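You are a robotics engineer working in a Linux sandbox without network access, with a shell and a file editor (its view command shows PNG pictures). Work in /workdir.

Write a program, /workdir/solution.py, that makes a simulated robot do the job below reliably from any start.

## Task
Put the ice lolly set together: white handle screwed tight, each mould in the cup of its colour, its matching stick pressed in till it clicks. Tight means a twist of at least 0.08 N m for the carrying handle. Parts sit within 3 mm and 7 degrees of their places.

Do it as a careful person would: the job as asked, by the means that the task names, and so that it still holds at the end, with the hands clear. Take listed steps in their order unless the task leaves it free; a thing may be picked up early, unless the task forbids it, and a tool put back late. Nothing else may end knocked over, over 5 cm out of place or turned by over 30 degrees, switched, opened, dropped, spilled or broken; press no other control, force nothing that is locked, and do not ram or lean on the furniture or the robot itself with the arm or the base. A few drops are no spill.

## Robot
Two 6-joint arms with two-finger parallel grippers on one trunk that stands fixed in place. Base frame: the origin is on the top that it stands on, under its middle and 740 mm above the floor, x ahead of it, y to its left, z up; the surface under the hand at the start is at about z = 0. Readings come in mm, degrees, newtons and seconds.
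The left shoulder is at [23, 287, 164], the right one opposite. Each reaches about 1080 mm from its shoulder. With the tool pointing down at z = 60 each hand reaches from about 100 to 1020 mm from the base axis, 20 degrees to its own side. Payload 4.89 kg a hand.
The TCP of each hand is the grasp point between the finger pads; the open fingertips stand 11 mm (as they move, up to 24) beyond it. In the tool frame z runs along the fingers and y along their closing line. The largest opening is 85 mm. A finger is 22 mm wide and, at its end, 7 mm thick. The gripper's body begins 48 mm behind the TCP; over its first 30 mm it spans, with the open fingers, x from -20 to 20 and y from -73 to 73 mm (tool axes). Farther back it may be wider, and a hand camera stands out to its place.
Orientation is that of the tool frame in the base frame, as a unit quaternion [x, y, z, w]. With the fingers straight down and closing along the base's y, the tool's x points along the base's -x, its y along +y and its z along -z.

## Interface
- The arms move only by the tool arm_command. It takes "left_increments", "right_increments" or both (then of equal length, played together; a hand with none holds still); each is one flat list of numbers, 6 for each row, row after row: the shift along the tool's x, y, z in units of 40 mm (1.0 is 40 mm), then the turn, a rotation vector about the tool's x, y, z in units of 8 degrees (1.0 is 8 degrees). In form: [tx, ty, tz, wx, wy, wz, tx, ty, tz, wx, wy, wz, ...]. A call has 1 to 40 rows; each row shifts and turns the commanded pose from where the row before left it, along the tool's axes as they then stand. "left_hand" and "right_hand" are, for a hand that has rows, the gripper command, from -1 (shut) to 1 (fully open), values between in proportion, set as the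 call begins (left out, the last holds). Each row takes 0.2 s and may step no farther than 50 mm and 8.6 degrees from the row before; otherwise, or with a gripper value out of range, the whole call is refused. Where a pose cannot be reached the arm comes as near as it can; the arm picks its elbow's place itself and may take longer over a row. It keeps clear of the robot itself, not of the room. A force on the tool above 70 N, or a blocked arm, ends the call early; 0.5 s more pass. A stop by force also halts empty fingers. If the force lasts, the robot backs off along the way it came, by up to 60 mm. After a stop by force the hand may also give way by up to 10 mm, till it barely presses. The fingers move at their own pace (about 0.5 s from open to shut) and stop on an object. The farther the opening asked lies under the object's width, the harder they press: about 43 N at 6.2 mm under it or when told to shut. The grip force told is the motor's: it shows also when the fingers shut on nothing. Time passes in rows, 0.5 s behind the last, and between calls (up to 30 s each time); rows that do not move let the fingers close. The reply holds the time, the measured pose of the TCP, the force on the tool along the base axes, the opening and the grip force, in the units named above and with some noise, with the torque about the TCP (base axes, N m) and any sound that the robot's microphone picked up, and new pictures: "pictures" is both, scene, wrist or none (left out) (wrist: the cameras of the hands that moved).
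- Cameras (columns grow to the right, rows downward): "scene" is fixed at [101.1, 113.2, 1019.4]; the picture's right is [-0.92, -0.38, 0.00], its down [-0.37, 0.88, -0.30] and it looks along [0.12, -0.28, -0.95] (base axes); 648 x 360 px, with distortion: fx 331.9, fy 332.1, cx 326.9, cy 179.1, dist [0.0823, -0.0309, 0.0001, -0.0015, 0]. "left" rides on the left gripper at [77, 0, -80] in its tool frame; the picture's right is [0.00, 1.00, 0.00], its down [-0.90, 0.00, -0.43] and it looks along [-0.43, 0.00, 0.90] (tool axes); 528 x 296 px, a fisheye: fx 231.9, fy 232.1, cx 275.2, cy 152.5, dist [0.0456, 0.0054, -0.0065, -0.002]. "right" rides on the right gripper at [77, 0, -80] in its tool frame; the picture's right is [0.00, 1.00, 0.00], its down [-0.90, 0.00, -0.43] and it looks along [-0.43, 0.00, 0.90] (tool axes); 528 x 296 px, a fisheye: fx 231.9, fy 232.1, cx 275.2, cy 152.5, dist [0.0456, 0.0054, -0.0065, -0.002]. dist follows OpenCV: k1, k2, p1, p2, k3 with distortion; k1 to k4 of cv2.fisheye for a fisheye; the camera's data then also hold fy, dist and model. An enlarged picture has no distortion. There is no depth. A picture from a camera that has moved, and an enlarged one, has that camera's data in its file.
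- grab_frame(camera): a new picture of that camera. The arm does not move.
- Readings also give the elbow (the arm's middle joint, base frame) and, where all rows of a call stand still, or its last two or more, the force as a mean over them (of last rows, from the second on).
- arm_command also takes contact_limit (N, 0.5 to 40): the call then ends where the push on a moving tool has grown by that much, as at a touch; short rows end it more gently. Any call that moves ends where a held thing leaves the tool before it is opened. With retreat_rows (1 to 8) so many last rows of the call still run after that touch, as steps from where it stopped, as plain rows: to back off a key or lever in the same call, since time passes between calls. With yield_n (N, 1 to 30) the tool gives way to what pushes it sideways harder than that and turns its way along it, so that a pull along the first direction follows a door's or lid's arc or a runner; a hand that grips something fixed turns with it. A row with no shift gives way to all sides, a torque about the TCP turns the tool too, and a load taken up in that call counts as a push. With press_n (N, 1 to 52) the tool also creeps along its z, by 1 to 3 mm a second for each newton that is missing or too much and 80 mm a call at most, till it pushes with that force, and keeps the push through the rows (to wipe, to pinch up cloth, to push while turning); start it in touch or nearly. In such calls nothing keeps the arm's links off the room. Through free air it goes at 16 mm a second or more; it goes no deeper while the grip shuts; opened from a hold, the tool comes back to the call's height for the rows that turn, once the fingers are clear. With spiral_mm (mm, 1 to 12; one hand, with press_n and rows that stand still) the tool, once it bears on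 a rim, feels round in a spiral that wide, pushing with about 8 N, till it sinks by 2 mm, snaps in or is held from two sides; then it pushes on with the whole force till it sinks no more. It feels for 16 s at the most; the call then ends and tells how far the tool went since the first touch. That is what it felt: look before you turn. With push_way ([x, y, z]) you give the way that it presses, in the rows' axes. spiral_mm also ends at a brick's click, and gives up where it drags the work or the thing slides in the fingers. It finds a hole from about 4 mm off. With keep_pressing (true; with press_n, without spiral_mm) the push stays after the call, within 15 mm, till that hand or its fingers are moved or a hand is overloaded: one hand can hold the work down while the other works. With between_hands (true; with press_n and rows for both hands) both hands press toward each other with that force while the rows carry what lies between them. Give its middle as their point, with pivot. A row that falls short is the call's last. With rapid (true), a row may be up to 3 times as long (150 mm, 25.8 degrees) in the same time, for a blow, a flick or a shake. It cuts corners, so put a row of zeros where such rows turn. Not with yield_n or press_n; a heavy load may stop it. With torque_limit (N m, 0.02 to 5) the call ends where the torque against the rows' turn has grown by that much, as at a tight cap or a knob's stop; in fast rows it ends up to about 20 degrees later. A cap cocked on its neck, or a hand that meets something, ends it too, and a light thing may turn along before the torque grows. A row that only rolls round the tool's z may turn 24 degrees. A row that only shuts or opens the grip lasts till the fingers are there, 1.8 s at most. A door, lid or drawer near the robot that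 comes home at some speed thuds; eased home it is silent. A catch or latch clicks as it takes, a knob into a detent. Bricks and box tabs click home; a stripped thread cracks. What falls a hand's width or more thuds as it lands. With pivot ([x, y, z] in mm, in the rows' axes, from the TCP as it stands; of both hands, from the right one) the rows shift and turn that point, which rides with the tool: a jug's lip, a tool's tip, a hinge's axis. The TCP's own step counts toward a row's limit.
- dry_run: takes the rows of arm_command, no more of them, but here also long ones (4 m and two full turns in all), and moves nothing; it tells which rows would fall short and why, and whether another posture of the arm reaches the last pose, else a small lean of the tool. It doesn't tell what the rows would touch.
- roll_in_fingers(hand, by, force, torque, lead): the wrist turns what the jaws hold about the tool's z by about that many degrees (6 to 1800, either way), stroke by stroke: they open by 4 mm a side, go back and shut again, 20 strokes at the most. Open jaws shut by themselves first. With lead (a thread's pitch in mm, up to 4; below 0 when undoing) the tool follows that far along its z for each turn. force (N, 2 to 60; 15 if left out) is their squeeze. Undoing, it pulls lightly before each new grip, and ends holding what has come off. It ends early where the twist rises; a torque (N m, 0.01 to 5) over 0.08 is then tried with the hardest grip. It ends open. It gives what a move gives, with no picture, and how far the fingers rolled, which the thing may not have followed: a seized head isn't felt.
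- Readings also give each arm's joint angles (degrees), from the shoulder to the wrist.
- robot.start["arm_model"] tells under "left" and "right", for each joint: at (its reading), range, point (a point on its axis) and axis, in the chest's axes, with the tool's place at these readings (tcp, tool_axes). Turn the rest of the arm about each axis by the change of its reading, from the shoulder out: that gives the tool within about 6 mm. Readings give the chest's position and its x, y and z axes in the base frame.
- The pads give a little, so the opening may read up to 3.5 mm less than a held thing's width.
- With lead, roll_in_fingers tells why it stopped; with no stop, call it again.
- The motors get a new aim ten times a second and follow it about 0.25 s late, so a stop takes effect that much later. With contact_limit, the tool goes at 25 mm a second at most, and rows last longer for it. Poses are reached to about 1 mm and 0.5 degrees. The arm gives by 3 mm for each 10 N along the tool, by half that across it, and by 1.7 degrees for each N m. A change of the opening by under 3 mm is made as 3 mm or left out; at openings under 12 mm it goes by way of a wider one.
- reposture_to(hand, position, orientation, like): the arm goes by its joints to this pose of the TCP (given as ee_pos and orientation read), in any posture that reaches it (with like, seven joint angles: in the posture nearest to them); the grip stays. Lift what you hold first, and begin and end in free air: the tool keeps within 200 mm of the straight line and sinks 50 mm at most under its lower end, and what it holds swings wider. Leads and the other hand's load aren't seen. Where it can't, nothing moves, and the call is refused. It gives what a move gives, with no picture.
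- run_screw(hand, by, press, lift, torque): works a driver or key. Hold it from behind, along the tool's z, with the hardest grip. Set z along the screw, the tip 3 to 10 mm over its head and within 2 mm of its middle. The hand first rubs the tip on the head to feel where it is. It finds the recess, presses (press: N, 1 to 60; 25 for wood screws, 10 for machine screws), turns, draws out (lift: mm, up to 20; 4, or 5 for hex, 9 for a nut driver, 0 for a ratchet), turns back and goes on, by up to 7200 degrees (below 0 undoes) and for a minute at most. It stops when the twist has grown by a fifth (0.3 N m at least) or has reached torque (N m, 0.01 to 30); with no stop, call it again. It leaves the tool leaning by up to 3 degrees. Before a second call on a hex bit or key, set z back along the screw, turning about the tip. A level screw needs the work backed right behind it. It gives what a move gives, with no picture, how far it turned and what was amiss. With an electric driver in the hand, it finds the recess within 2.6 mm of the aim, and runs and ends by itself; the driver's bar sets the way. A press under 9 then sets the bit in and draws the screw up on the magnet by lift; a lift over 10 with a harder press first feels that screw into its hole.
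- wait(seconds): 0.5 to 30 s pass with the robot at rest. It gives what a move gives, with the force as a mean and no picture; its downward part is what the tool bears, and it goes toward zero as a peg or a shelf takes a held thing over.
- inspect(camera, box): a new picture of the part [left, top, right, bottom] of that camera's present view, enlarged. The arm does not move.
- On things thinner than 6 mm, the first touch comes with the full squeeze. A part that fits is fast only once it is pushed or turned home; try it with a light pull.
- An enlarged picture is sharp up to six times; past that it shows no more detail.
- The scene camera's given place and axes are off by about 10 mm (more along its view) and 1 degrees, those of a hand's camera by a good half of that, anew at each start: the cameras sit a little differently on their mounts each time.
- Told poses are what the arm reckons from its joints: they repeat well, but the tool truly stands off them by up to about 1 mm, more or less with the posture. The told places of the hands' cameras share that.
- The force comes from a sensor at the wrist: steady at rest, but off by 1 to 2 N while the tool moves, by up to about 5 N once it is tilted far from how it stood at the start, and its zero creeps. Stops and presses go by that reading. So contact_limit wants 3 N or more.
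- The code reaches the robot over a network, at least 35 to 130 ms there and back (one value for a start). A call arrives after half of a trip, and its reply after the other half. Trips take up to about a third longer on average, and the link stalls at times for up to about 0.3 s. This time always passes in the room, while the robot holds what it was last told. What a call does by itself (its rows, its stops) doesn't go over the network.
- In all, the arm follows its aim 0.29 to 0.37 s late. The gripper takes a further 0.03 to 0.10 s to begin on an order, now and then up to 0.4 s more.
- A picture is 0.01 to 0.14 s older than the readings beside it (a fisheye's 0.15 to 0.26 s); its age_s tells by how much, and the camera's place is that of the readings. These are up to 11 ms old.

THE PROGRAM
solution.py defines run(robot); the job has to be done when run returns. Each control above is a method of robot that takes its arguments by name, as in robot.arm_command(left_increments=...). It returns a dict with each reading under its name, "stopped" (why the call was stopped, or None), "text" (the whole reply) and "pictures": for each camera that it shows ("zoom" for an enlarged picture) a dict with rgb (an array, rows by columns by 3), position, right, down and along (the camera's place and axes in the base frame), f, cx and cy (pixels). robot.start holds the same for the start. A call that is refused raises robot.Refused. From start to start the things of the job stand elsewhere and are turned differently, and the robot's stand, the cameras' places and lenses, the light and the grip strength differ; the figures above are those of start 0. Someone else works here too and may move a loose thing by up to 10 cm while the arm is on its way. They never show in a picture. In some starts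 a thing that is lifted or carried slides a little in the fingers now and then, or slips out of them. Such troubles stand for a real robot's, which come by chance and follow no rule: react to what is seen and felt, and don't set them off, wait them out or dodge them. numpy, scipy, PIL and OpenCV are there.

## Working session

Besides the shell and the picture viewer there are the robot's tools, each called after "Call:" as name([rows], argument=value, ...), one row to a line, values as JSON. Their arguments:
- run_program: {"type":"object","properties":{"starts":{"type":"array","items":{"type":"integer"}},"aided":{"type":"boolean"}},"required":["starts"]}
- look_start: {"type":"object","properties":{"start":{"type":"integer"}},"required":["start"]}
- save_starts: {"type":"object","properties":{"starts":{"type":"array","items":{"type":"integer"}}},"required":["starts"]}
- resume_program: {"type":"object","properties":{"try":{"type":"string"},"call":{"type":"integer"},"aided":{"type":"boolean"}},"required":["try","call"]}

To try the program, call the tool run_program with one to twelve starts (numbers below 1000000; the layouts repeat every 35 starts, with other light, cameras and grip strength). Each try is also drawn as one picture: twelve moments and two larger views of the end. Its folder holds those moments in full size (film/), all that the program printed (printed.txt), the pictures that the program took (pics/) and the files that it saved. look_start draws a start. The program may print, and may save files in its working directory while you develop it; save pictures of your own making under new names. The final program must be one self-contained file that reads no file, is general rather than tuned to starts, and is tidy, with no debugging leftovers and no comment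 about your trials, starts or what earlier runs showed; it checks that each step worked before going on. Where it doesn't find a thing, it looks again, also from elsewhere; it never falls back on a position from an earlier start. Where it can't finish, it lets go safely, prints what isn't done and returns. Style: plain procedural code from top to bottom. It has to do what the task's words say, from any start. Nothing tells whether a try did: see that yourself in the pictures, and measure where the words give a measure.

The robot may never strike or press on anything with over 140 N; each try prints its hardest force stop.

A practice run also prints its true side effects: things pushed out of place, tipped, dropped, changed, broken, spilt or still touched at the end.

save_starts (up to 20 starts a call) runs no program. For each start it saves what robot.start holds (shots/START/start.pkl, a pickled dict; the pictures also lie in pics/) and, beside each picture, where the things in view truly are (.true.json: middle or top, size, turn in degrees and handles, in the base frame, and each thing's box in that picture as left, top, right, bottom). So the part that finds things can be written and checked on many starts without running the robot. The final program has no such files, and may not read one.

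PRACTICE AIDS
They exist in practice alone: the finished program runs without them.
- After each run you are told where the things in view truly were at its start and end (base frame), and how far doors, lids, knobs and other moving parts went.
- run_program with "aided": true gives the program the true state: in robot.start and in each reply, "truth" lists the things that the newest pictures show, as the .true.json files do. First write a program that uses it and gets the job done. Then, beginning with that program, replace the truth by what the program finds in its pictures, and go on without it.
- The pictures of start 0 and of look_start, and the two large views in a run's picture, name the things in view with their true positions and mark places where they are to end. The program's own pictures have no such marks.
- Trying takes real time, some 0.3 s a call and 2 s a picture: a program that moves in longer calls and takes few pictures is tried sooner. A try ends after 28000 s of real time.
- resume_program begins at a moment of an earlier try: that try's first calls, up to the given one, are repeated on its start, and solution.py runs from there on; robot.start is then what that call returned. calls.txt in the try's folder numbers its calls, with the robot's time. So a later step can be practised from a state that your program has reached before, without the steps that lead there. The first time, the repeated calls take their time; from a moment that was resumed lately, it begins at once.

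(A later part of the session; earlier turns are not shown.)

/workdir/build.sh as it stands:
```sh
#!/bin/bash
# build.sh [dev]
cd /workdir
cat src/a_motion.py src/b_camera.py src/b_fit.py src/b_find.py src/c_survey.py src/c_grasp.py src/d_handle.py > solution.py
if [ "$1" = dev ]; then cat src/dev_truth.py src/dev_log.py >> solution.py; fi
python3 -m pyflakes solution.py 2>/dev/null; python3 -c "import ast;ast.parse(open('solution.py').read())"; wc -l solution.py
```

```bash
cd /workdir && ./build.sh && wc -l solution.py && awk 'length>120' solution.py | head; grep -n "open(\|np.load\|imread\|pickle\|truth\|import " solution.py; python -c "import ast;ast.parse(open('solution.py').read())"; grep -n -i "start [0-9]\|trial\|debug\|earlier run\|TODO" solution.py
```

```text
1513 solution.py
1513 solution.py
10:from functools import lru_cache
12:import cv2
13:import numpy as np
14:from scipy import ndimage
15:from scipy.sparse.csgraph import dijkstra
16:from scipy.spatial.transform import Rotation
1470:    todo = [name for name in PARTS if name not in done and setbacks[name] < PATIENCE
1472:    todo = [name for name in todo if kind(name) == kind(todo[0])]
1473:    on_stand = [name for name in todo if name in things and np.hypot(*(things[name] - things["stand"])[:2, 3]) < 100]
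1474:    return min(todo, key=lambda name: (name not in in_hands(), setbacks[name] - 3 * (name in on_stand)), default=None)
```

Call:
run_program(starts=[222,223,224,225,226,227,228,229,230,231,232,233], aided=false)

```text
start 222: the program ran to its end; ended at 1037 s after 509 calls; force stops 0; side effects: none; picture: runs/025_start222/film.png
truly, at the start (base frame, mm): lolly stand middle [232.0, -6.0, 19.0], turned -89.0 degrees; yellow lolly mould middle [249.0, 311.0, 41.0], turned 64.0 degrees; green lolly mould middle [278.0, 155.0, 41.0], turned -35.0 degrees; orange lolly mould middle [80.0, 195.0, 41.0], turned 45.0 degrees; pink lolly mould middle [346.0, 200.0, 41.0], turned 125.0 degrees; blue lolly mould middle [182.0, 224.0, 41.0], turned -23.0 degrees; purple lolly mould middle [426.0, 290.0, 41.0], turned 6.0 degrees; carrying handle middle [383.0, -58.0, 16.0], turned -89.0 degrees; yellow lolly stick middle [70.0, -187.0, 24.0], turned -135.0 degrees; green lolly stick middle [404.0, -276.0, 24.0], turned -165.0 degrees; orange lolly stick middle [91.0, -263.0, 24.0], turned 120.0 degrees; pink lolly stick middle [271.0, -342.0, 24.0], turned -61.0 degrees; blue lolly stick middle [185.0, -327.0, 23.0], turned -148.0 degrees; purple lolly stick middle [188.0, -164.0, 57.0], turned -90.0 degrees; leaflet middle [553.0, -32.0, 133.0], turned -88.0 degrees; stick holder middle [260.0, -200.0, 31.0], turned -90.0 degrees
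truly, at the end (base frame, mm): lolly stand middle [231.0, -6.0, 19.0], turned -89.0 degrees; yellow lolly mould middle [232.0, -66.0, 49.0], turned -121.0 degrees; green lolly mould middle [284.0, -36.0, 49.0], turned -95.0 degrees; orange lolly mould middle [282.0, 24.0, 49.0], turned 90.0 degrees; pink lolly mould middle [230.0, 53.0, 49.0], turned -169.0 degrees; blue lolly mould middle [179.0, 23.0, 49.0], turned 101.0 degrees; purple lolly mould middle [180.0, -37.0, 49.0], turned 123.0 degrees; carrying handle middle [231.0, -6.0, 86.0], turned -149.0 degrees; yellow lolly stick middle [232.0, -66.0, 85.0], turned 90.0 degrees; green lolly stick middle [284.0, -36.0, 85.0], turned 91.0 degrees; orange lolly stick middle [282.0, 24.0, 85.0], turned 91.0 degrees; pink lolly stick middle [230.0, 53.0, 85.0], turned 91.0 degrees; blue lolly stick middle [179.0, 23.0, 85.0], turned -89.0 degrees; purple lolly stick middle [180.0, -37.0, 85.0], turned 91.0 degrees; small lemon half middle [300.0, 410.0, 18.0], turned -90.0 degrees; stick holder middle [260.0, -200.0, 31.0], turned -90.0 degrees
yellow mould: the left hand did not arrive (stopped in row 4 (left hand): the held thing left the tool; the commanded pose is now the measured one)
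orange stick: the orange stick has to be taken anew
The set is put together.

start 223: the program ran to its end; ended at 994 s after 484 calls; force stops 0; side effects: none; picture: runs/025_start223/film.png
truly, at the start (base frame, mm): lolly stand middle [190.0, 8.0, 19.0], turned 82.0 degrees; yellow lolly mould middle [142.0, 192.0, 41.0], turned 23.0 degrees; green lolly mould middle [354.0, -87.0, 41.0], turned -102.0 degrees; orange lolly mould middle [370.0, 170.0, 41.0], turned -172.0 degrees; pink lolly mould middle [216.0, 214.0, 41.0], turned -148.0 degrees; blue lolly mould middle [312.0, 201.0, 41.0], turned 6.0 degrees; purple lolly mould middle [348.0, 278.0, 41.0], turned -23.0 degrees; carrying handle middle [153.0, 297.0, 16.0], turned 0.0 degrees; yellow lolly stick middle [446.0, 118.0, 24.0], turned -105.0 degrees; orange lolly stick middle [212.0, -315.0, 23.0], turned 46.0 degrees; pink lolly stick middle [476.0, -116.0, 23.0], turned -40.0 degrees; blue lolly stick middle [416.0, 14.0, 24.0], turned -147.0 degrees; purple lolly stick middle [462.0, -226.0, 23.0], turned -115.0 degrees; leaflet middle [609.0, 15.0, 133.0], turned -90.0 degrees; stick holder middle [310.0, -200.0, 31.0], turned -90.0 degrees; leaflet middle [609.0, 675.0, 133.0], turned -90.0 degrees
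truly, at the end (base frame, mm): lolly stand middle [190.0, 8.0, 19.0], turned 81.0 degrees; yellow lolly mould middle [200.0, 67.0, 49.0], turned 121.0 degrees; green lolly mould middle [143.0, 47.0, 49.0], turned -81.0 degrees; orange lolly mould middle [133.0, -14.0, 49.0], turned 52.0 degrees; pink lolly mould middle [181.0, -51.0, 49.0], turned 126.0 degrees; blue lolly mould middle [237.0, -30.0, 49.0], turned -20.0 degrees; purple lolly mould middle [246.0, 29.0, 49.0], turned -21.0 degrees; carrying handle middle [190.0, 8.0, 86.0], turned -91.0 degrees; yellow lolly stick middle [200.0, 67.0, 85.0], turned -100.0 degrees; green lolly stick middle [143.0, 47.0, 85.0], turned 81.0 degrees; orange lolly stick middle [133.0, -14.0, 85.0], turned 81.0 degrees; pink lolly stick middle [181.0, -51.0, 85.0], turned -99.0 degrees; blue lolly stick middle [237.0, -30.0, 85.0], turned -99.0 degrees; purple lolly stick middle [246.0, 29.0, 85.0], turned -100.0 degrees; stick holder middle [310.0, -200.0, 31.0], turned -90.0 degrees; small lemon half middle [350.0, 410.0, 18.0], turned -90.0 degrees
white handle: the white handle has to be taken anew
The set is put together.

start 224: the program ran to its end; ended at 878 s after 455 calls; force stops 0; side effects: none; picture: runs/025_start224/film.png
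truly, at the start (base frame, mm): lolly stand middle [300.0, -35.0, 19.0], turned -90.0 degrees; yellow lolly mould middle [386.0, 244.0, 41.0], turned -88.0 degrees; green lolly mould middle [347.0, 161.0, 41.0], turned -128.0 degrees; orange lolly mould middle [451.0, 111.0, 41.0], turned -91.0 degrees; pink lolly mould middle [270.0, 99.0, 41.0], turned -171.0 degrees; blue lolly mould middle [262.0, 220.0, 41.0], turned -89.0 degrees; purple lolly mould middle [195.0, 119.0, 41.0], turned 63.0 degrees; carrying handle middle [483.0, -97.0, 15.0], turned -20.0 degrees; yellow lolly stick middle [148.0, -49.0, 24.0], turned 113.0 degrees; green lolly stick middle [213.0, -352.0, 24.0], turned 153.0 degrees; orange lolly stick middle [189.0, -145.0, 24.0], turned -12.0 degrees; pink lolly stick middle [355.0, -381.0, 24.0], turned 172.0 degrees; blue lolly stick middle [441.0, -29.0, 23.0], turned 72.0 degrees; purple lolly stick middle [152.0, -225.0, 24.0], turned 56.0 degrees; leaflet middle [613.0, 15.0, 133.0], turned -89.0 degrees; small lemon half middle [350.0, 360.0, 18.0], turned -90.0 degrees
truly, at the end (base frame, mm): lolly stand middle [301.0, -35.0, 19.0], turned -89.0 degrees; yellow lolly mould middle [302.0, -94.0, 49.0], turned -94.0 degrees; green lolly mould middle [354.0, -63.0, 49.0], turned -49.0 degrees; orange lolly mould middle [353.0, -4.0, 49.0], turned 64.0 degrees; pink lolly mould middle [300.0, 25.0, 49.0], turned 59.0 degrees; blue lolly mould middle [249.0, -5.0, 49.0], turned 179.0 degrees; purple lolly mould middle [249.0, -65.0, 49.0], turned 35.0 degrees; carrying handle middle [301.0, -35.0, 86.0], turned 166.0 degrees; yellow lolly stick middle [302.0, -94.0, 85.0], turned 91.0 degrees; green lolly stick middle [354.0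, -63.0, 85.0], turned 91.0 degrees; orange lolly stick middle [353.0, -4.0, 85.0], turned 91.0 degrees; pink lolly stick middle [300.0, 25.0, 85.0], turned -89.0 degrees; blue lolly stick middle [249.0, -5.0, 85.0], turned 91.0 degrees; purple lolly stick middle [249.0, -65.0, 85.0], turned -89.0 degrees; stick holder middle [310.0, -250.0, 31.0], turned -90.0 degrees; small lemon half middle [350.0, 360.0, 18.0], turned -90.0 degrees
The set is put together.

start 225: the program ran to its end; ended at 911 s after 485 calls; force stops 0; side effects: none; picture: runs/025_start225/film.png
truly, at the start (base frame, mm): lolly stand middle [300.0, 15.0, 19.0], turned -90.0 degrees; yellow lolly mould middle [142.0, 10.0, 41.0], turned -44.0 degrees; green lolly mould middle [460.0, 66.0, 41.0], turned -32.0 degrees; orange lolly mould middle [270.0, 204.0, 41.0], turned -43.0 degrees; pink lolly mould middle [307.0, 341.0, 41.0], turned 19.0 degrees; blue lolly mould middle [85.0, 188.0, 41.0], turned 41.0 degrees; purple lolly mould middle [398.0, 151.0, 41.0], turned -45.0 degrees; carrying handle middle [457.0, -85.0, 16.0], turned -139.0 degrees; yellow lolly stick middle [123.0, -135.0, 24.0], turned 164.0 degrees; green lolly stick middle [119.0, -246.0, 24.0], turned 145.0 degrees; orange lolly stick middle [287.0, -157.0, 57.0], turned -89.0 degrees; pink lolly stick middle [457.0, -277.0, 24.0], turned -167.0 degrees; blue lolly stick middle [328.0, -330.0, 23.0], turned 180.0 degrees; purple lolly stick middle [209.0, -343.0, 24.0], turned -71.0 degrees; leaflet middle [615.0, 26.0, 133.0], turned -90.0 degrees; stick holder middle [287.0, -193.0, 31.0], turned -89.0 degrees
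truly, at the end (base frame, mm): lolly stand middle [300.0, 17.0, 19.0], turned -89.0 degrees; yellow lolly mould middle [301.0, -43.0, 49.0], turned -99.0 degrees; green lolly mould middle [353.0, -13.0, 49.0], turned -171.0 degrees; orange lolly mould middle [352.0, 47.0, 49.0], turned -141.0 degrees; pink lolly mould middle [299.0, 77.0, 49.0], turned -52.0 degrees; blue lolly mould middle [248.0, 46.0, 49.0], turned 107.0 degrees; purple lolly mould middle [249.0, -14.0, 49.0], turned 30.0 degrees; carrying handle middle [300.0, 17.0, 86.0], turned 23.0 degrees; yellow lolly stick middle [301.0, -43.0, 85.0], turned 91.0 degrees; green lolly stick middle [353.0, -13.0, 85.0], turned 91.0 degrees; orange lolly stick middle [352.0, 47.0, 85.0], turned -89.0 degrees; pink lolly stick middle [299.0, 77.0, 85.0], turned -90.0 degrees; blue lolly stick middle [248.0, 46.0, 85.0], turned -89.0 degrees; purple lolly stick middle [249.0, -14.0, 85.0], turned -89.0 degrees; small lemon half middle [350.0, 410.0, 18.0], turned -90.0 degrees; stick holder middle [287.0, -193.0, 31.0], turned -89.0 degrees
white handle: the white handle has to be taken anew
The set is put together.

start 226: the program ran to its end; ended at 823 s after 422 calls; force stops 0; side effects: none; picture: runs/025_start226/film.png
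truly, at the start (base frame, mm): lolly stand middle [260.0, -37.0, 19.0], turned -167.0 degrees; yellow lolly mould middle [282.0, 150.0, 41.0], turned 142.0 degrees; green lolly mould middle [460.0, 121.0, 41.0], turned 163.0 degrees; orange lolly mould middle [487.0, 227.0, 41.0], turned -90.0 degrees; pink lolly mould middle [250.0, 252.0, 41.0], turned 84.0 degrees; blue lolly mould middle [352.0, 288.0, 41.0], turned 92.0 degrees; purple lolly mould middle [35.0, 199.0, 41.0], turned 129.0 degrees; carrying handle middle [357.0, 163.0, 16.0], turned -90.0 degrees; yellow lolly stick middle [387.0, -240.0, 57.0], turned -90.0 degrees; green lolly stick middle [243.0, -311.0, 57.0], turned -90.0 degrees; orange lolly stick middle [163.0, -272.0, 24.0], turned -66.0 degrees; pink lolly stick middle [464.0, -354.0, 23.0], turned -154.0 degrees; blue lolly stick middle [448.0, -80.0, 24.0], turned 59.0 degrees; purple lolly stick middle [315.0, -360.0, 23.0], turned 123.0 degrees; leaflet middle [598.0, -56.0, 133.0], turned -90.0 degrees; stick holder middle [315.0, -275.0, 31.0], turned -90.0 degrees
truly, at the end (base frame, mm): lolly stand middle [260.0, -38.0, 19.0], turned -171.0 degrees; yellow lolly mould middle [200.0, -48.0, 49.0], turned 32.0 degrees; green lolly mould middle [239.0, -93.0, 49.0], turned 119.0 degrees; orange lolly mould middle [298.0, -85.0, 49.0], turned -88.0 degrees; pink lolly mould middle [319.0, -27.0, 49.0], turned 150.0 degrees; blue lolly mould middle [281.0, 19.0, 49.0], turned -152.0 degrees; purple lolly mould middle [223.0, 9.0, 49.0], turned -25.0 degrees; carrying handle middle [260.0, -38.0, 86.0], turned 114.0 degrees; yellow lolly stick middle [200.0, -48.0, 85.0], turned 11.0 degrees; green lolly stick middle [239.0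, -93.0, 85.0], turned 10.0 degrees; orange lolly stick middle [298.0, -85.0, 85.0], turned 10.0 degrees; pink lolly stick middle [319.0, -27.0, 85.0], turned -170.0 degrees; blue lolly stick middle [281.0, 19.0, 85.0], turned 9.0 degrees; purple lolly stick middle [223.0, 9.0, 85.0], turned 10.0 degrees; stick holder middle [315.0, -275.0, 31.0], turned -90.0 degrees; small lemon half middle [350.0, 360.0, 18.0], turned -90.0 degrees
The set is put together.

start 227: the program ran to its end; ended at 855 s after 431 calls; force stops 0; side effects: none; picture: runs/025_start227/film.png
truly, at the start (base frame, mm): lolly stand middle [308.0, 5.0, 19.0], turned -88.0 degrees; yellow lolly mould middle [140.0, 203.0, 41.0], turned -56.0 degrees; green lolly mould middle [480.0, 135.0, 41.0], turned -174.0 degrees; orange lolly mould middle [281.0, 152.0, 41.0], turned 2.0 degrees; pink lolly mould middle [175.0, 136.0, 41.0], turned 115.0 degrees; blue lolly mould middle [472.0, 241.0, 41.0], turned 164.0 degrees; purple lolly mould middle [118.0, 25.0, 41.0], turned -146.0 degrees; carrying handle middle [355.0, 290.0, 16.0], turned 66.0 degrees; yellow lolly stick middle [423.0, 69.0, 24.0], turned 168.0 degrees; green lolly stick middle [131.0, -157.0, 24.0], turned -99.0 degrees; orange lolly stick middle [321.0, -165.0, 57.0], turned -88.0 degrees; pink lolly stick middle [136.0, -224.0, 23.0], turned -178.0 degrees; blue lolly stick middle [458.0, -8.0, 24.0], turned -28.0 degrees; purple lolly stick middle [290.0, -297.0, 23.0], turned 89.0 degrees; stick holder middle [323.0, -201.0, 31.0], turned -88.0 degrees; leaflet middle [609.0, 15.0, 133.0], turned -90.0 degrees
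truly, at the end (base frame, mm): lolly stand middle [307.0, 4.0, 19.0], turned -89.0 degrees; yellow lolly mould middle [309.0, -55.0, 49.0], turned -66.0 degrees; green lolly mould middle [360.0, -25.0, 49.0], turned -118.0 degrees; orange lolly mould middle [359.0, 36.0, 49.0], turned 131.0 degrees; pink lolly mould middle [306.0, 64.0, 49.0], turned -45.0 degrees; blue lolly mould middle [255.0, 33.0, 49.0], turned 26.0 degrees; purple lolly mould middle [255.0, -27.0, 49.0], turned -39.0 degrees; carrying handle middle [307.0, 4.0, 86.0], turned 121.0 degrees; yellow lolly stick middle [309.0, -55.0, 85.0], turned 91.0 degrees; green lolly stick middle [360.0, -25.0, 85.0], turned -89.0 degrees; orange lolly stick middle [359.0, 36.0, 85.0], turned -88.0 degrees; pink lolly stick middle [306.0, 64.0, 85.0], turned -89.0 degrees; blue lolly stick middle [255.0, 33.0, 85.0], turned -88.0 degrees; purple lolly stick middle [255.0, -27.0, 85.0], turned -88.0 degrees; stick holder middle [323.0, -201.0, 31.0], turned -88.0 degrees; small lemon half middle [350.0, 410.0, 18.0], turned -90.0 degrees
The set is put together.

start 228: the program ran to its end; ended at 869 s after 433 calls; force stops 0; side effects: none; picture: runs/025_start228/film.png
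truly, at the start (base frame, mm): lolly stand middle [281.0, -44.0, 19.0], turned -25.0 degrees; yellow lolly mould middle [286.0, 207.0, 41.0], turned 62.0 degrees; green lolly mould middle [191.0, 266.0, 41.0], turned -5.0 degrees; orange lolly mould middle [380.0, 142.0, 41.0], turned 10.0 degrees; pink lolly mould middle [307.0, 122.0, 41.0], turned -77.0 degrees; blue lolly mould middle [385.0, 247.0, 41.0], turned 129.0 degrees; purple lolly mould middle [100.0, 44.0, 41.0], turned 79.0 degrees; carrying handle middle [229.0, 139.0, 16.0], turned -151.0 degrees; yellow lolly stick middle [281.0, -391.0, 24.0], turned 92.0 degrees; green lolly stick middle [473.0, -145.0, 24.0], turned -61.0 degrees; orange lolly stick middle [192.0, -221.0, 24.0], turned 143.0 degrees; pink lolly stick middle [381.0, -398.0, 24.0], turned -10.0 degrees; blue lolly stick middle [212.0, -341.0, 23.0], turned -153.0 degrees; purple lolly stick middle [305.0, -242.0, 57.0], turned -99.0 degrees; leaflet middle [609.0, -35.0, 133.0], turned -90.0 degrees; stick holder middle [371.0, -289.0, 31.0], turned -99.0 degrees
truly, at the end (base frame, mm): lolly stand middle [281.0, -44.0, 19.0], turned -25.0 degrees; yellow lolly mould middle [335.0, -69.0, 49.0], turned 75.0 degrees; green lolly mould middle [330.0, -10.0, 49.0], turned 98.0 degrees; orange lolly mould middle [276.0, 15.0, 49.0], turned 156.0 degrees; pink lolly mould middle [226.0, -19.0, 49.0], turned 150.0 degrees; blue lolly mould middle [231.0, -79.0, 49.0], turned 17.0 degrees; purple lolly mould middle [285.0, -104.0, 49.0], turned 94.0 degrees; carrying handle middle [281.0, -44.0, 86.0], turned 95.0 degrees; yellow lolly stick middle [335.0, -69.0, 85.0], turned 154.0 degrees; green lolly stick middle [330.0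, -10.0, 85.0], turned 155.0 degrees; orange lolly stick middle [276.0, 15.0, 85.0], turned -25.0 degrees; pink lolly stick middle [226.0, -19.0, 85.0], turned -25.0 degrees; blue lolly stick middle [231.0, -79.0, 85.0], turned 155.0 degrees; purple lolly stick middle [285.0, -104.0, 85.0], turned -25.0 degrees; stick holder middle [371.0, -290.0, 31.0], turned -99.0 degrees; small lemon half middle [350.0, 360.0, 18.0], turned -90.0 degrees
The set is put together.

start 229: the program ran to its end; ended at 817 s after 421 calls; force stops 0; side effects: none; picture: runs/025_start229/film.png
truly, at the start (base frame, mm): lolly stand middle [329.0, -6.0, 19.0], turned -162.0 degrees; yellow lolly mould middle [398.0, 249.0, 41.0], turned -115.0 degrees; green lolly mould middle [14.0, 185.0, 41.0], turned -109.0 degrees; orange lolly mould middle [161.0, 204.0, 41.0], turned 147.0 degrees; pink lolly mould middle [160.0, 104.0, 41.0], turned 136.0 degrees; blue lolly mould middle [375.0, 167.0, 41.0], turned 6.0 degrees; purple lolly mould middle [236.0, 208.0, 41.0], turned 53.0 degrees; carrying handle middle [326.0, 293.0, 16.0], turned 102.0 degrees; yellow lolly stick middle [332.0, -164.0, 57.0], turned -90.0 degrees; green lolly stick middle [434.0, -236.0, 24.0], turned 87.0 degrees; orange lolly stick middle [116.0, -189.0, 24.0], turned 39.0 degrees; pink lolly stick middle [332.0, -236.0, 57.0], turned -90.0 degrees; blue lolly stick middle [225.0, -350.0, 23.0], turned -128.0 degrees; purple lolly stick middle [138.0, -55.0, 23.0], turned 13.0 degrees; leaflet middle [561.0, 23.0, 133.0], turned -89.0 degrees; stick holder middle [260.0, -200.0, 31.0], turned -90.0 degrees
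truly, at the end (base frame, mm): lolly stand middle [330.0, -5.0, 19.0], turned -161.0 degrees; yellow lolly mould middle [273.0, -24.0, 49.0], turned -14.0 degrees; green lolly mould middle [319.0, -64.0, 49.0], turned 132.0 degrees; orange lolly mould middle [375.0, -45.0, 49.0], turned 47.0 degrees; pink lolly mould middle [387.0, 15.0, 49.0], turned 111.0 degrees; blue lolly mould middle [341.0, 54.0, 49.0], turned 23.0 degrees; purple lolly mould middle [285.0, 34.0, 49.0], turned 104.0 degrees; carrying handle middle [330.0, -5.0, 86.0], turned 34.0 degrees; yellow lolly stick middle [273.0, -24.0, 85.0], turned -161.0 degrees; green lolly stick middle [319.0, -64.0, 85.0], turned 19.0 degrees; orange lolly stick middle [375.0, -45.0, 85.0], turned 19.0 degrees; pink lolly stick middle [387.0, 15.0, 85.0], turned 19.0 degrees; blue lolly stick middle [341.0, 54.0, 85.0], turned -160.0 degrees; purple lolly stick middle [285.0, 34.0, 85.0], turned -160.0 degrees; small lemon half middle [300.0, 410.0, 18.0], turned -90.0 degrees; stick holder middle [261.0, -199.0, 31.0], turned -90.0 degrees
The set is put together.

start 230: the program ran to its end; ended at 958 s after 484 calls; force stops 0; side effects: none; picture: runs/025_start230/film.png
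truly, at the start (base frame, mm): lolly stand middle [300.0, 15.0, 19.0], turned -90.0 degrees; yellow lolly mould middle [246.0, 147.0, 41.0], turned 85.0 degrees; green lolly mould middle [337.0, 179.0, 41.0], turned -72.0 degrees; orange lolly mould middle [436.0, 227.0, 41.0], turned 119.0 degrees; pink lolly mould middle [220.0, 302.0, 41.0], turned -164.0 degrees; blue lolly mould middle [161.0, 182.0, 41.0], turned -171.0 degrees; purple lolly mould middle [314.0, 247.0, 41.0], turned 63.0 degrees; carrying handle middle [437.0, 5.0, 16.0], turned -145.0 degrees; yellow lolly stick middle [307.0, -337.0, 24.0], turned -147.0 degrees; green lolly stick middle [135.0, -213.0, 24.0], turned -98.0 degrees; orange lolly stick middle [455.0, -244.0, 24.0], turned 130.0 degrees; pink lolly stick middle [478.0, -157.0, 24.0], turned -38.0 degrees; blue lolly stick middle [192.0, -314.0, 24.0], turned 125.0 degrees; purple lolly stick middle [176.0, -5.0, 24.0], turned 90.0 degrees; leaflet middle [610.0, 21.0, 133.0], turned -89.0 degrees; small lemon half middle [350.0, 410.0, 18.0], turned -90.0 degrees
truly, at the end (base frame, mm): lolly stand middle [300.0, 15.0, 19.0], turned -89.0 degrees; yellow lolly mould middle [301.0, -45.0, 49.0], turned -102.0 degrees; green lolly mould middle [353.0, -15.0, 49.0], turned 174.0 degrees; orange lolly mould middle [352.0, 45.0, 49.0], turned 67.0 degrees; pink lolly mould middle [298.0, 75.0, 49.0], turned -25.0 degrees; blue lolly mould middle [247.0, 43.0, 49.0], turned -85.0 degrees; purple lolly mould middle [249.0, -17.0, 49.0], turned 167.0 degrees; carrying handle middle [300.0, 15.0, 86.0], turned -162.0 degrees; yellow lolly stick middle [301.0, -45.0, 85.0], turned 91.0 degrees; green lolly stick middle [353.0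, -15.0, 85.0], turned 91.0 degrees; orange lolly stick middle [352.0, 45.0, 85.0], turned 91.0 degrees; pink lolly stick middle [298.0, 75.0, 85.0], turned -89.0 degrees; blue lolly stick middle [247.0, 43.0, 85.0], turned -89.0 degrees; purple lolly stick middle [249.0, -17.0, 85.0], turned -88.0 degrees; stick holder middle [314.0, -198.0, 31.0], turned -89.0 degrees; small lemon half middle [350.0, 410.0, 18.0], turned -90.0 degrees
yellow mould: the left hand did not arrive (stopped in row 31 (left hand): the held thing left the tool; the commanded pose is now the measured one)
The set is put together.

start 231: the program ran to its end; ended at 861 s after 451 calls; force stops 0; side effects: none; picture: runs/025_start231/film.png
truly, at the start (base frame, mm): lolly stand middle [285.0, 15.0, 19.0], turned -85.0 degrees; yellow lolly mould middle [468.0, 220.0, 41.0], turned -85.0 degrees; green lolly mould middle [429.0, -30.0, 41.0], turned 102.0 degrees; orange lolly mould middle [259.0, 240.0, 41.0], turned -144.0 degrees; pink lolly mould middle [145.0, 293.0, 41.0], turned -47.0 degrees; blue lolly mould middle [382.0, 332.0, 41.0], turned -124.0 degrees; purple lolly mould middle [107.0, 198.0, 41.0], turned -53.0 degrees; carrying handle middle [440.0, 73.0, 16.0], turned -124.0 degrees; yellow lolly stick middle [151.0, -230.0, 24.0], turned 66.0 degrees; green lolly stick middle [133.0, -147.0, 24.0], turned 143.0 degrees; orange lolly stick middle [239.0, -334.0, 24.0], turned -72.0 degrees; pink lolly stick middle [364.0, -316.0, 24.0], turned 76.0 degrees; blue lolly stick middle [469.0, -198.0, 23.0], turned 59.0 degrees; purple lolly stick middle [238.0, 167.0, 24.0], turned 162.0 degrees; leaflet middle [609.0, 15.0, 133.0], turned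 -90.0 degrees; small lemon half middle [350.0, 410.0, 18.0], turned -90.0 degrees
truly, at the end (base frame, mm): lolly stand middle [286.0, 16.0, 19.0], turned -86.0 degrees; yellow lolly mould middle [290.0, -43.0, 49.0], turned -44.0 degrees; green lolly mould middle [340.0, -9.0, 49.0], turned -52.0 degrees; orange lolly mould middle [336.0, 51.0, 49.0], turned 23.0 degrees; pink lolly mould middle [281.0, 76.0, 49.0], turned 118.0 degrees; blue lolly mould middle [232.0, 42.0, 49.0], turned 166.0 degrees; purple lolly mould middle [236.0, -17.0, 49.0], turned -45.0 degrees; carrying handle middle [286.0, 16.0, 86.0], turned 112.0 degrees; yellow lolly stick middle [290.0, -43.0, 85.0], turned -86.0 degrees; green lolly stick middle [340.0, -9.0, 85.0], turned 94.0 degrees; orange lolly stick middle [336.0, 51.0, 85.0], turned 95.0 degrees; pink lolly stick middle [281.0, 76.0, 85.0], turned 95.0 degrees; blue lolly stick middle [232.0, 42.0, 85.0], turned -85.0 degrees; purple lolly stick middle [236.0, -17.0, 85.0], turned 96.0 degrees; stick holder middle [310.0, -200.0, 31.0], turned -90.0 degrees; small lemon half middle [350.0, 410.0, 18.0], turned -90.0 degrees
The set is put together.

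start 232: the program ran to its end; ended at 820 s after 432 calls; force stops 0; side effects: none; picture: runs/025_start232/film.png
truly, at the start (base frame, mm): lolly stand middle [294.0, -39.0, 19.0], turned -88.0 degrees; yellow lolly mould middle [428.0, 4.0, 41.0], turned 38.0 degrees; green lolly mould middle [136.0, -112.0, 41.0], turned -65.0 degrees; orange lolly mould middle [167.0, 83.0, 41.0], turned 87.0 degrees; pink lolly mould middle [284.0, 173.0, 41.0], turned 136.0 degrees; blue lolly mould middle [411.0, 102.0, 41.0], turned -128.0 degrees; purple lolly mould middle [455.0, -142.0, 41.0], turned -29.0 degrees; carrying handle middle [418.0, -73.0, 16.0], turned -144.0 degrees; yellow lolly stick middle [147.0, -204.0, 24.0], turned 32.0 degrees; green lolly stick middle [238.0, -286.0, 57.0], turned -90.0 degrees; orange lolly stick middle [386.0, -394.0, 24.0], turned -106.0 degrees; pink lolly stick middle [450.0, -232.0, 24.0], turned 131.0 degrees; blue lolly stick middle [158.0, -281.0, 24.0], turned 22.0 degrees; purple lolly stick middle [171.0, -9.0, 24.0], turned 32.0 degrees; leaflet middle [609.0, -35.0, 133.0], turned -90.0 degrees; stick holder middle [310.0, -250.0, 31.0], turned -90.0 degrees
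truly, at the end (base frame, mm): lolly stand middle [294.0, -38.0, 19.0], turned -89.0 degrees; yellow lolly mould middle [295.0, -97.0, 49.0], turned 176.0 degrees; green lolly mould middle [347.0, -66.0, 49.0], turned -19.0 degrees; orange lolly mould middle [346.0, -7.0, 49.0], turned 94.0 degrees; pink lolly mould middle [293.0, 23.0, 49.0], turned -177.0 degrees; blue lolly mould middle [241.0, -10.0, 49.0], turned -30.0 degrees; purple lolly mould middle [243.0, -69.0, 49.0], turned 64.0 degrees; carrying handle middle [294.0, -38.0, 86.0], turned 168.0 degrees; yellow lolly stick middle [295.0, -97.0, 85.0], turned -89.0 degrees; green lolly stick middle [347.0, -66.0, 85.0], turned 92.0 degrees; orange lolly stick middle [346.0, -7.0, 85.0], turned -89.0 degrees; pink lolly stick middle [293.0, 23.0, 85.0], turned -88.0 degrees; blue lolly stick middle [241.0, -10.0, 85.0], turned -89.0 degrees; purple lolly stick middle [243.0, -69.0, 85.0], turned 92.0 degrees; stick holder middle [310.0, -250.0, 31.0], turned -90.0 degrees; small lemon half middle [350.0, 360.0, 18.0], turned -90.0 degrees
The set is put together.

start 233: the program ran to its end; ended at 836 s after 433 calls; force stops 0; side effects: none; picture: runs/025_start233/film.png
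truly, at the start (base frame, mm): lolly stand middle [218.0, -44.0, 19.0], turned 29.0 degrees; yellow lolly mould middle [373.0, 283.0, 41.0], turned 84.0 degrees; green lolly mould middle [148.0, 137.0, 41.0], turned 163.0 degrees; orange lolly mould middle [483.0, 227.0, 41.0], turned 179.0 degrees; pink lolly mould middle [373.0, 95.0, 41.0], turned -93.0 degrees; blue lolly mould middle [258.0, 183.0, 41.0], turned 169.0 degrees; purple lolly mould middle [362.0, 166.0, 41.0], turned -158.0 degrees; carrying handle middle [465.0, 63.0, 15.0], turned 155.0 degrees; yellow lolly stick middle [382.0, -214.0, 57.0], turned -90.0 degrees; green lolly stick middle [466.0, -324.0, 24.0], turned -66.0 degrees; orange lolly stick middle [439.0, -51.0, 24.0], turned 97.0 degrees; pink lolly stick middle [467.0, -129.0, 24.0], turned 80.0 degrees; blue lolly stick middle [207.0, -371.0, 23.0], turned -141.0 degrees; purple lolly stick middle [365.0, -358.0, 24.0], turned 82.0 degrees; leaflet middle [609.0, -35.0, 133.0], turned -90.0 degrees; stick holder middle [310.0, -250.0, 31.0], turned -90.0 degrees
truly, at the end (base frame, mm): lolly stand middle [218.0, -44.0, 19.0], turned 28.0 degrees; yellow lolly mould middle [270.0, -15.0, 49.0], turned -24.0 degrees; green lolly mould middle [219.0, 16.0, 49.0], turned -175.0 degrees; orange lolly mould middle [166.0, -13.0, 49.0], turned -145.0 degrees; pink lolly mould middle [164.0, -73.0, 49.0], turned 29.0 degrees; blue lolly mould middle [215.0, -104.0, 49.0], turned -22.0 degrees; purple lolly mould middle [268.0, -76.0, 49.0], turned 65.0 degrees; carrying handle middle [218.0, -44.0, 86.0], turned -115.0 degrees; yellow lolly stick middle [270.0, -15.0, 85.0], turned 26.0 degrees; green lolly stick middle [219.0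, 16.0, 85.0], turned -152.0 degrees; orange lolly stick middle [166.0, -13.0, 85.0], turned -152.0 degrees; pink lolly stick middle [164.0, -73.0, 85.0], turned -151.0 degrees; blue lolly stick middle [215.0, -104.0, 85.0], turned -151.0 degrees; purple lolly stick middle [268.0, -76.0, 85.0], turned 29.0 degrees; stick holder middle [310.0, -250.0, 31.0], turned -90.0 degrees; small lemon half middle [350.0, 360.0, 18.0], turned -90.0 degrees
The set is put together.
```

```bash
cd /workdir && cp solution.py solution_025.py && ls runs/025_start222 runs/025_start222/film | head -50; head -c 1500 runs/025_start222/calls.txt; echo; cat runs/025_start222/printed.txt
```

```text
runs/025_start222:
calls.txt
film
film.png
pics
printed.txt
solution.py

runs/025_start222/film:
00_0s.png
01_49s.png
02_88s.png
03_127s.png
04_178s.png
05_249s.png
06_317s.png
07_436s.png
08_601s.png
09_798s.png
10_889s.png
11_1037s.png
1 1.1 s arm_command
2 2.4 s arm_command
3 4.4 s arm_command
4 6.9 s arm_command
5 7.0 s grab_frame
6 11.0 s arm_command
7 11.1 s grab_frame
8 17.4 s arm_command
9 17.5 s grab_frame
10 21.5 s arm_command
11 21.6 s grab_frame
12 25.0 s arm_command
13 27.3 s arm_command
14 27.4 s grab_frame
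15 31.2 s arm_command
16 31.3 s grab_frame
17 37.6 s arm_command
18 37.7 s grab_frame
19 42.4 s arm_command
20 42.5 s grab_frame
21 48.6 s arm_command
22 48.7 s inspect
23 53.6 s arm_command
24 53.7 s inspect
25 56.7 s arm_command
26 60.0 s arm_command
27 60.0 s inspect
28 64.9 s arm_command
29 65.0 s inspect
30 88.3 s arm_command
31 88.7 s dry_run
32 90.4 s arm_command
33 93.9 s arm_command
34 95.7 s arm_command
35 95.8 s inspect
36 96.7 s arm_command
37 99.5 s arm_command
38 101.0 s arm_command
39 102.3 s arm_command
40 103.4 s arm_command
41 106.8 s arm_command
42 113.3 s arm_command
43 119.5 s arm_command
44 121.2 s arm_command
45 121.3 s inspect
46 122.3 s arm_command
47 124.8 s arm_command
48 126.6 s arm_command
49 128.2 s arm_command
50 129.7 s arm_command
51 133.6 s arm_command
52 133.6 s inspect
53 137.5 s arm_command
54 137.6 s inspect
55 139.5 s arm_command
56 139.6 s inspect
57 140.8 s arm_command
58 141.9 s arm_command
59 143.9 s arm_command
60 148.7 s arm_command
61 150.6 s arm_command
62 151.6 s arm_command
63 152.9 s arm_command
64 154.4 s arm_command
65 155.9 s arm_command
66 156.9 s arm_command
67 158.8 s arm_command
68 160.3 s arm_command
69 169.1 s arm_command
70 171.0 s a
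yellow mould: the left hand did not arrive (stopped in row 4 (left hand): the held thing left the tool; the commanded pose is now the measured one)
orange stick: the orange stick has to be taken anew
The set is put together.
```

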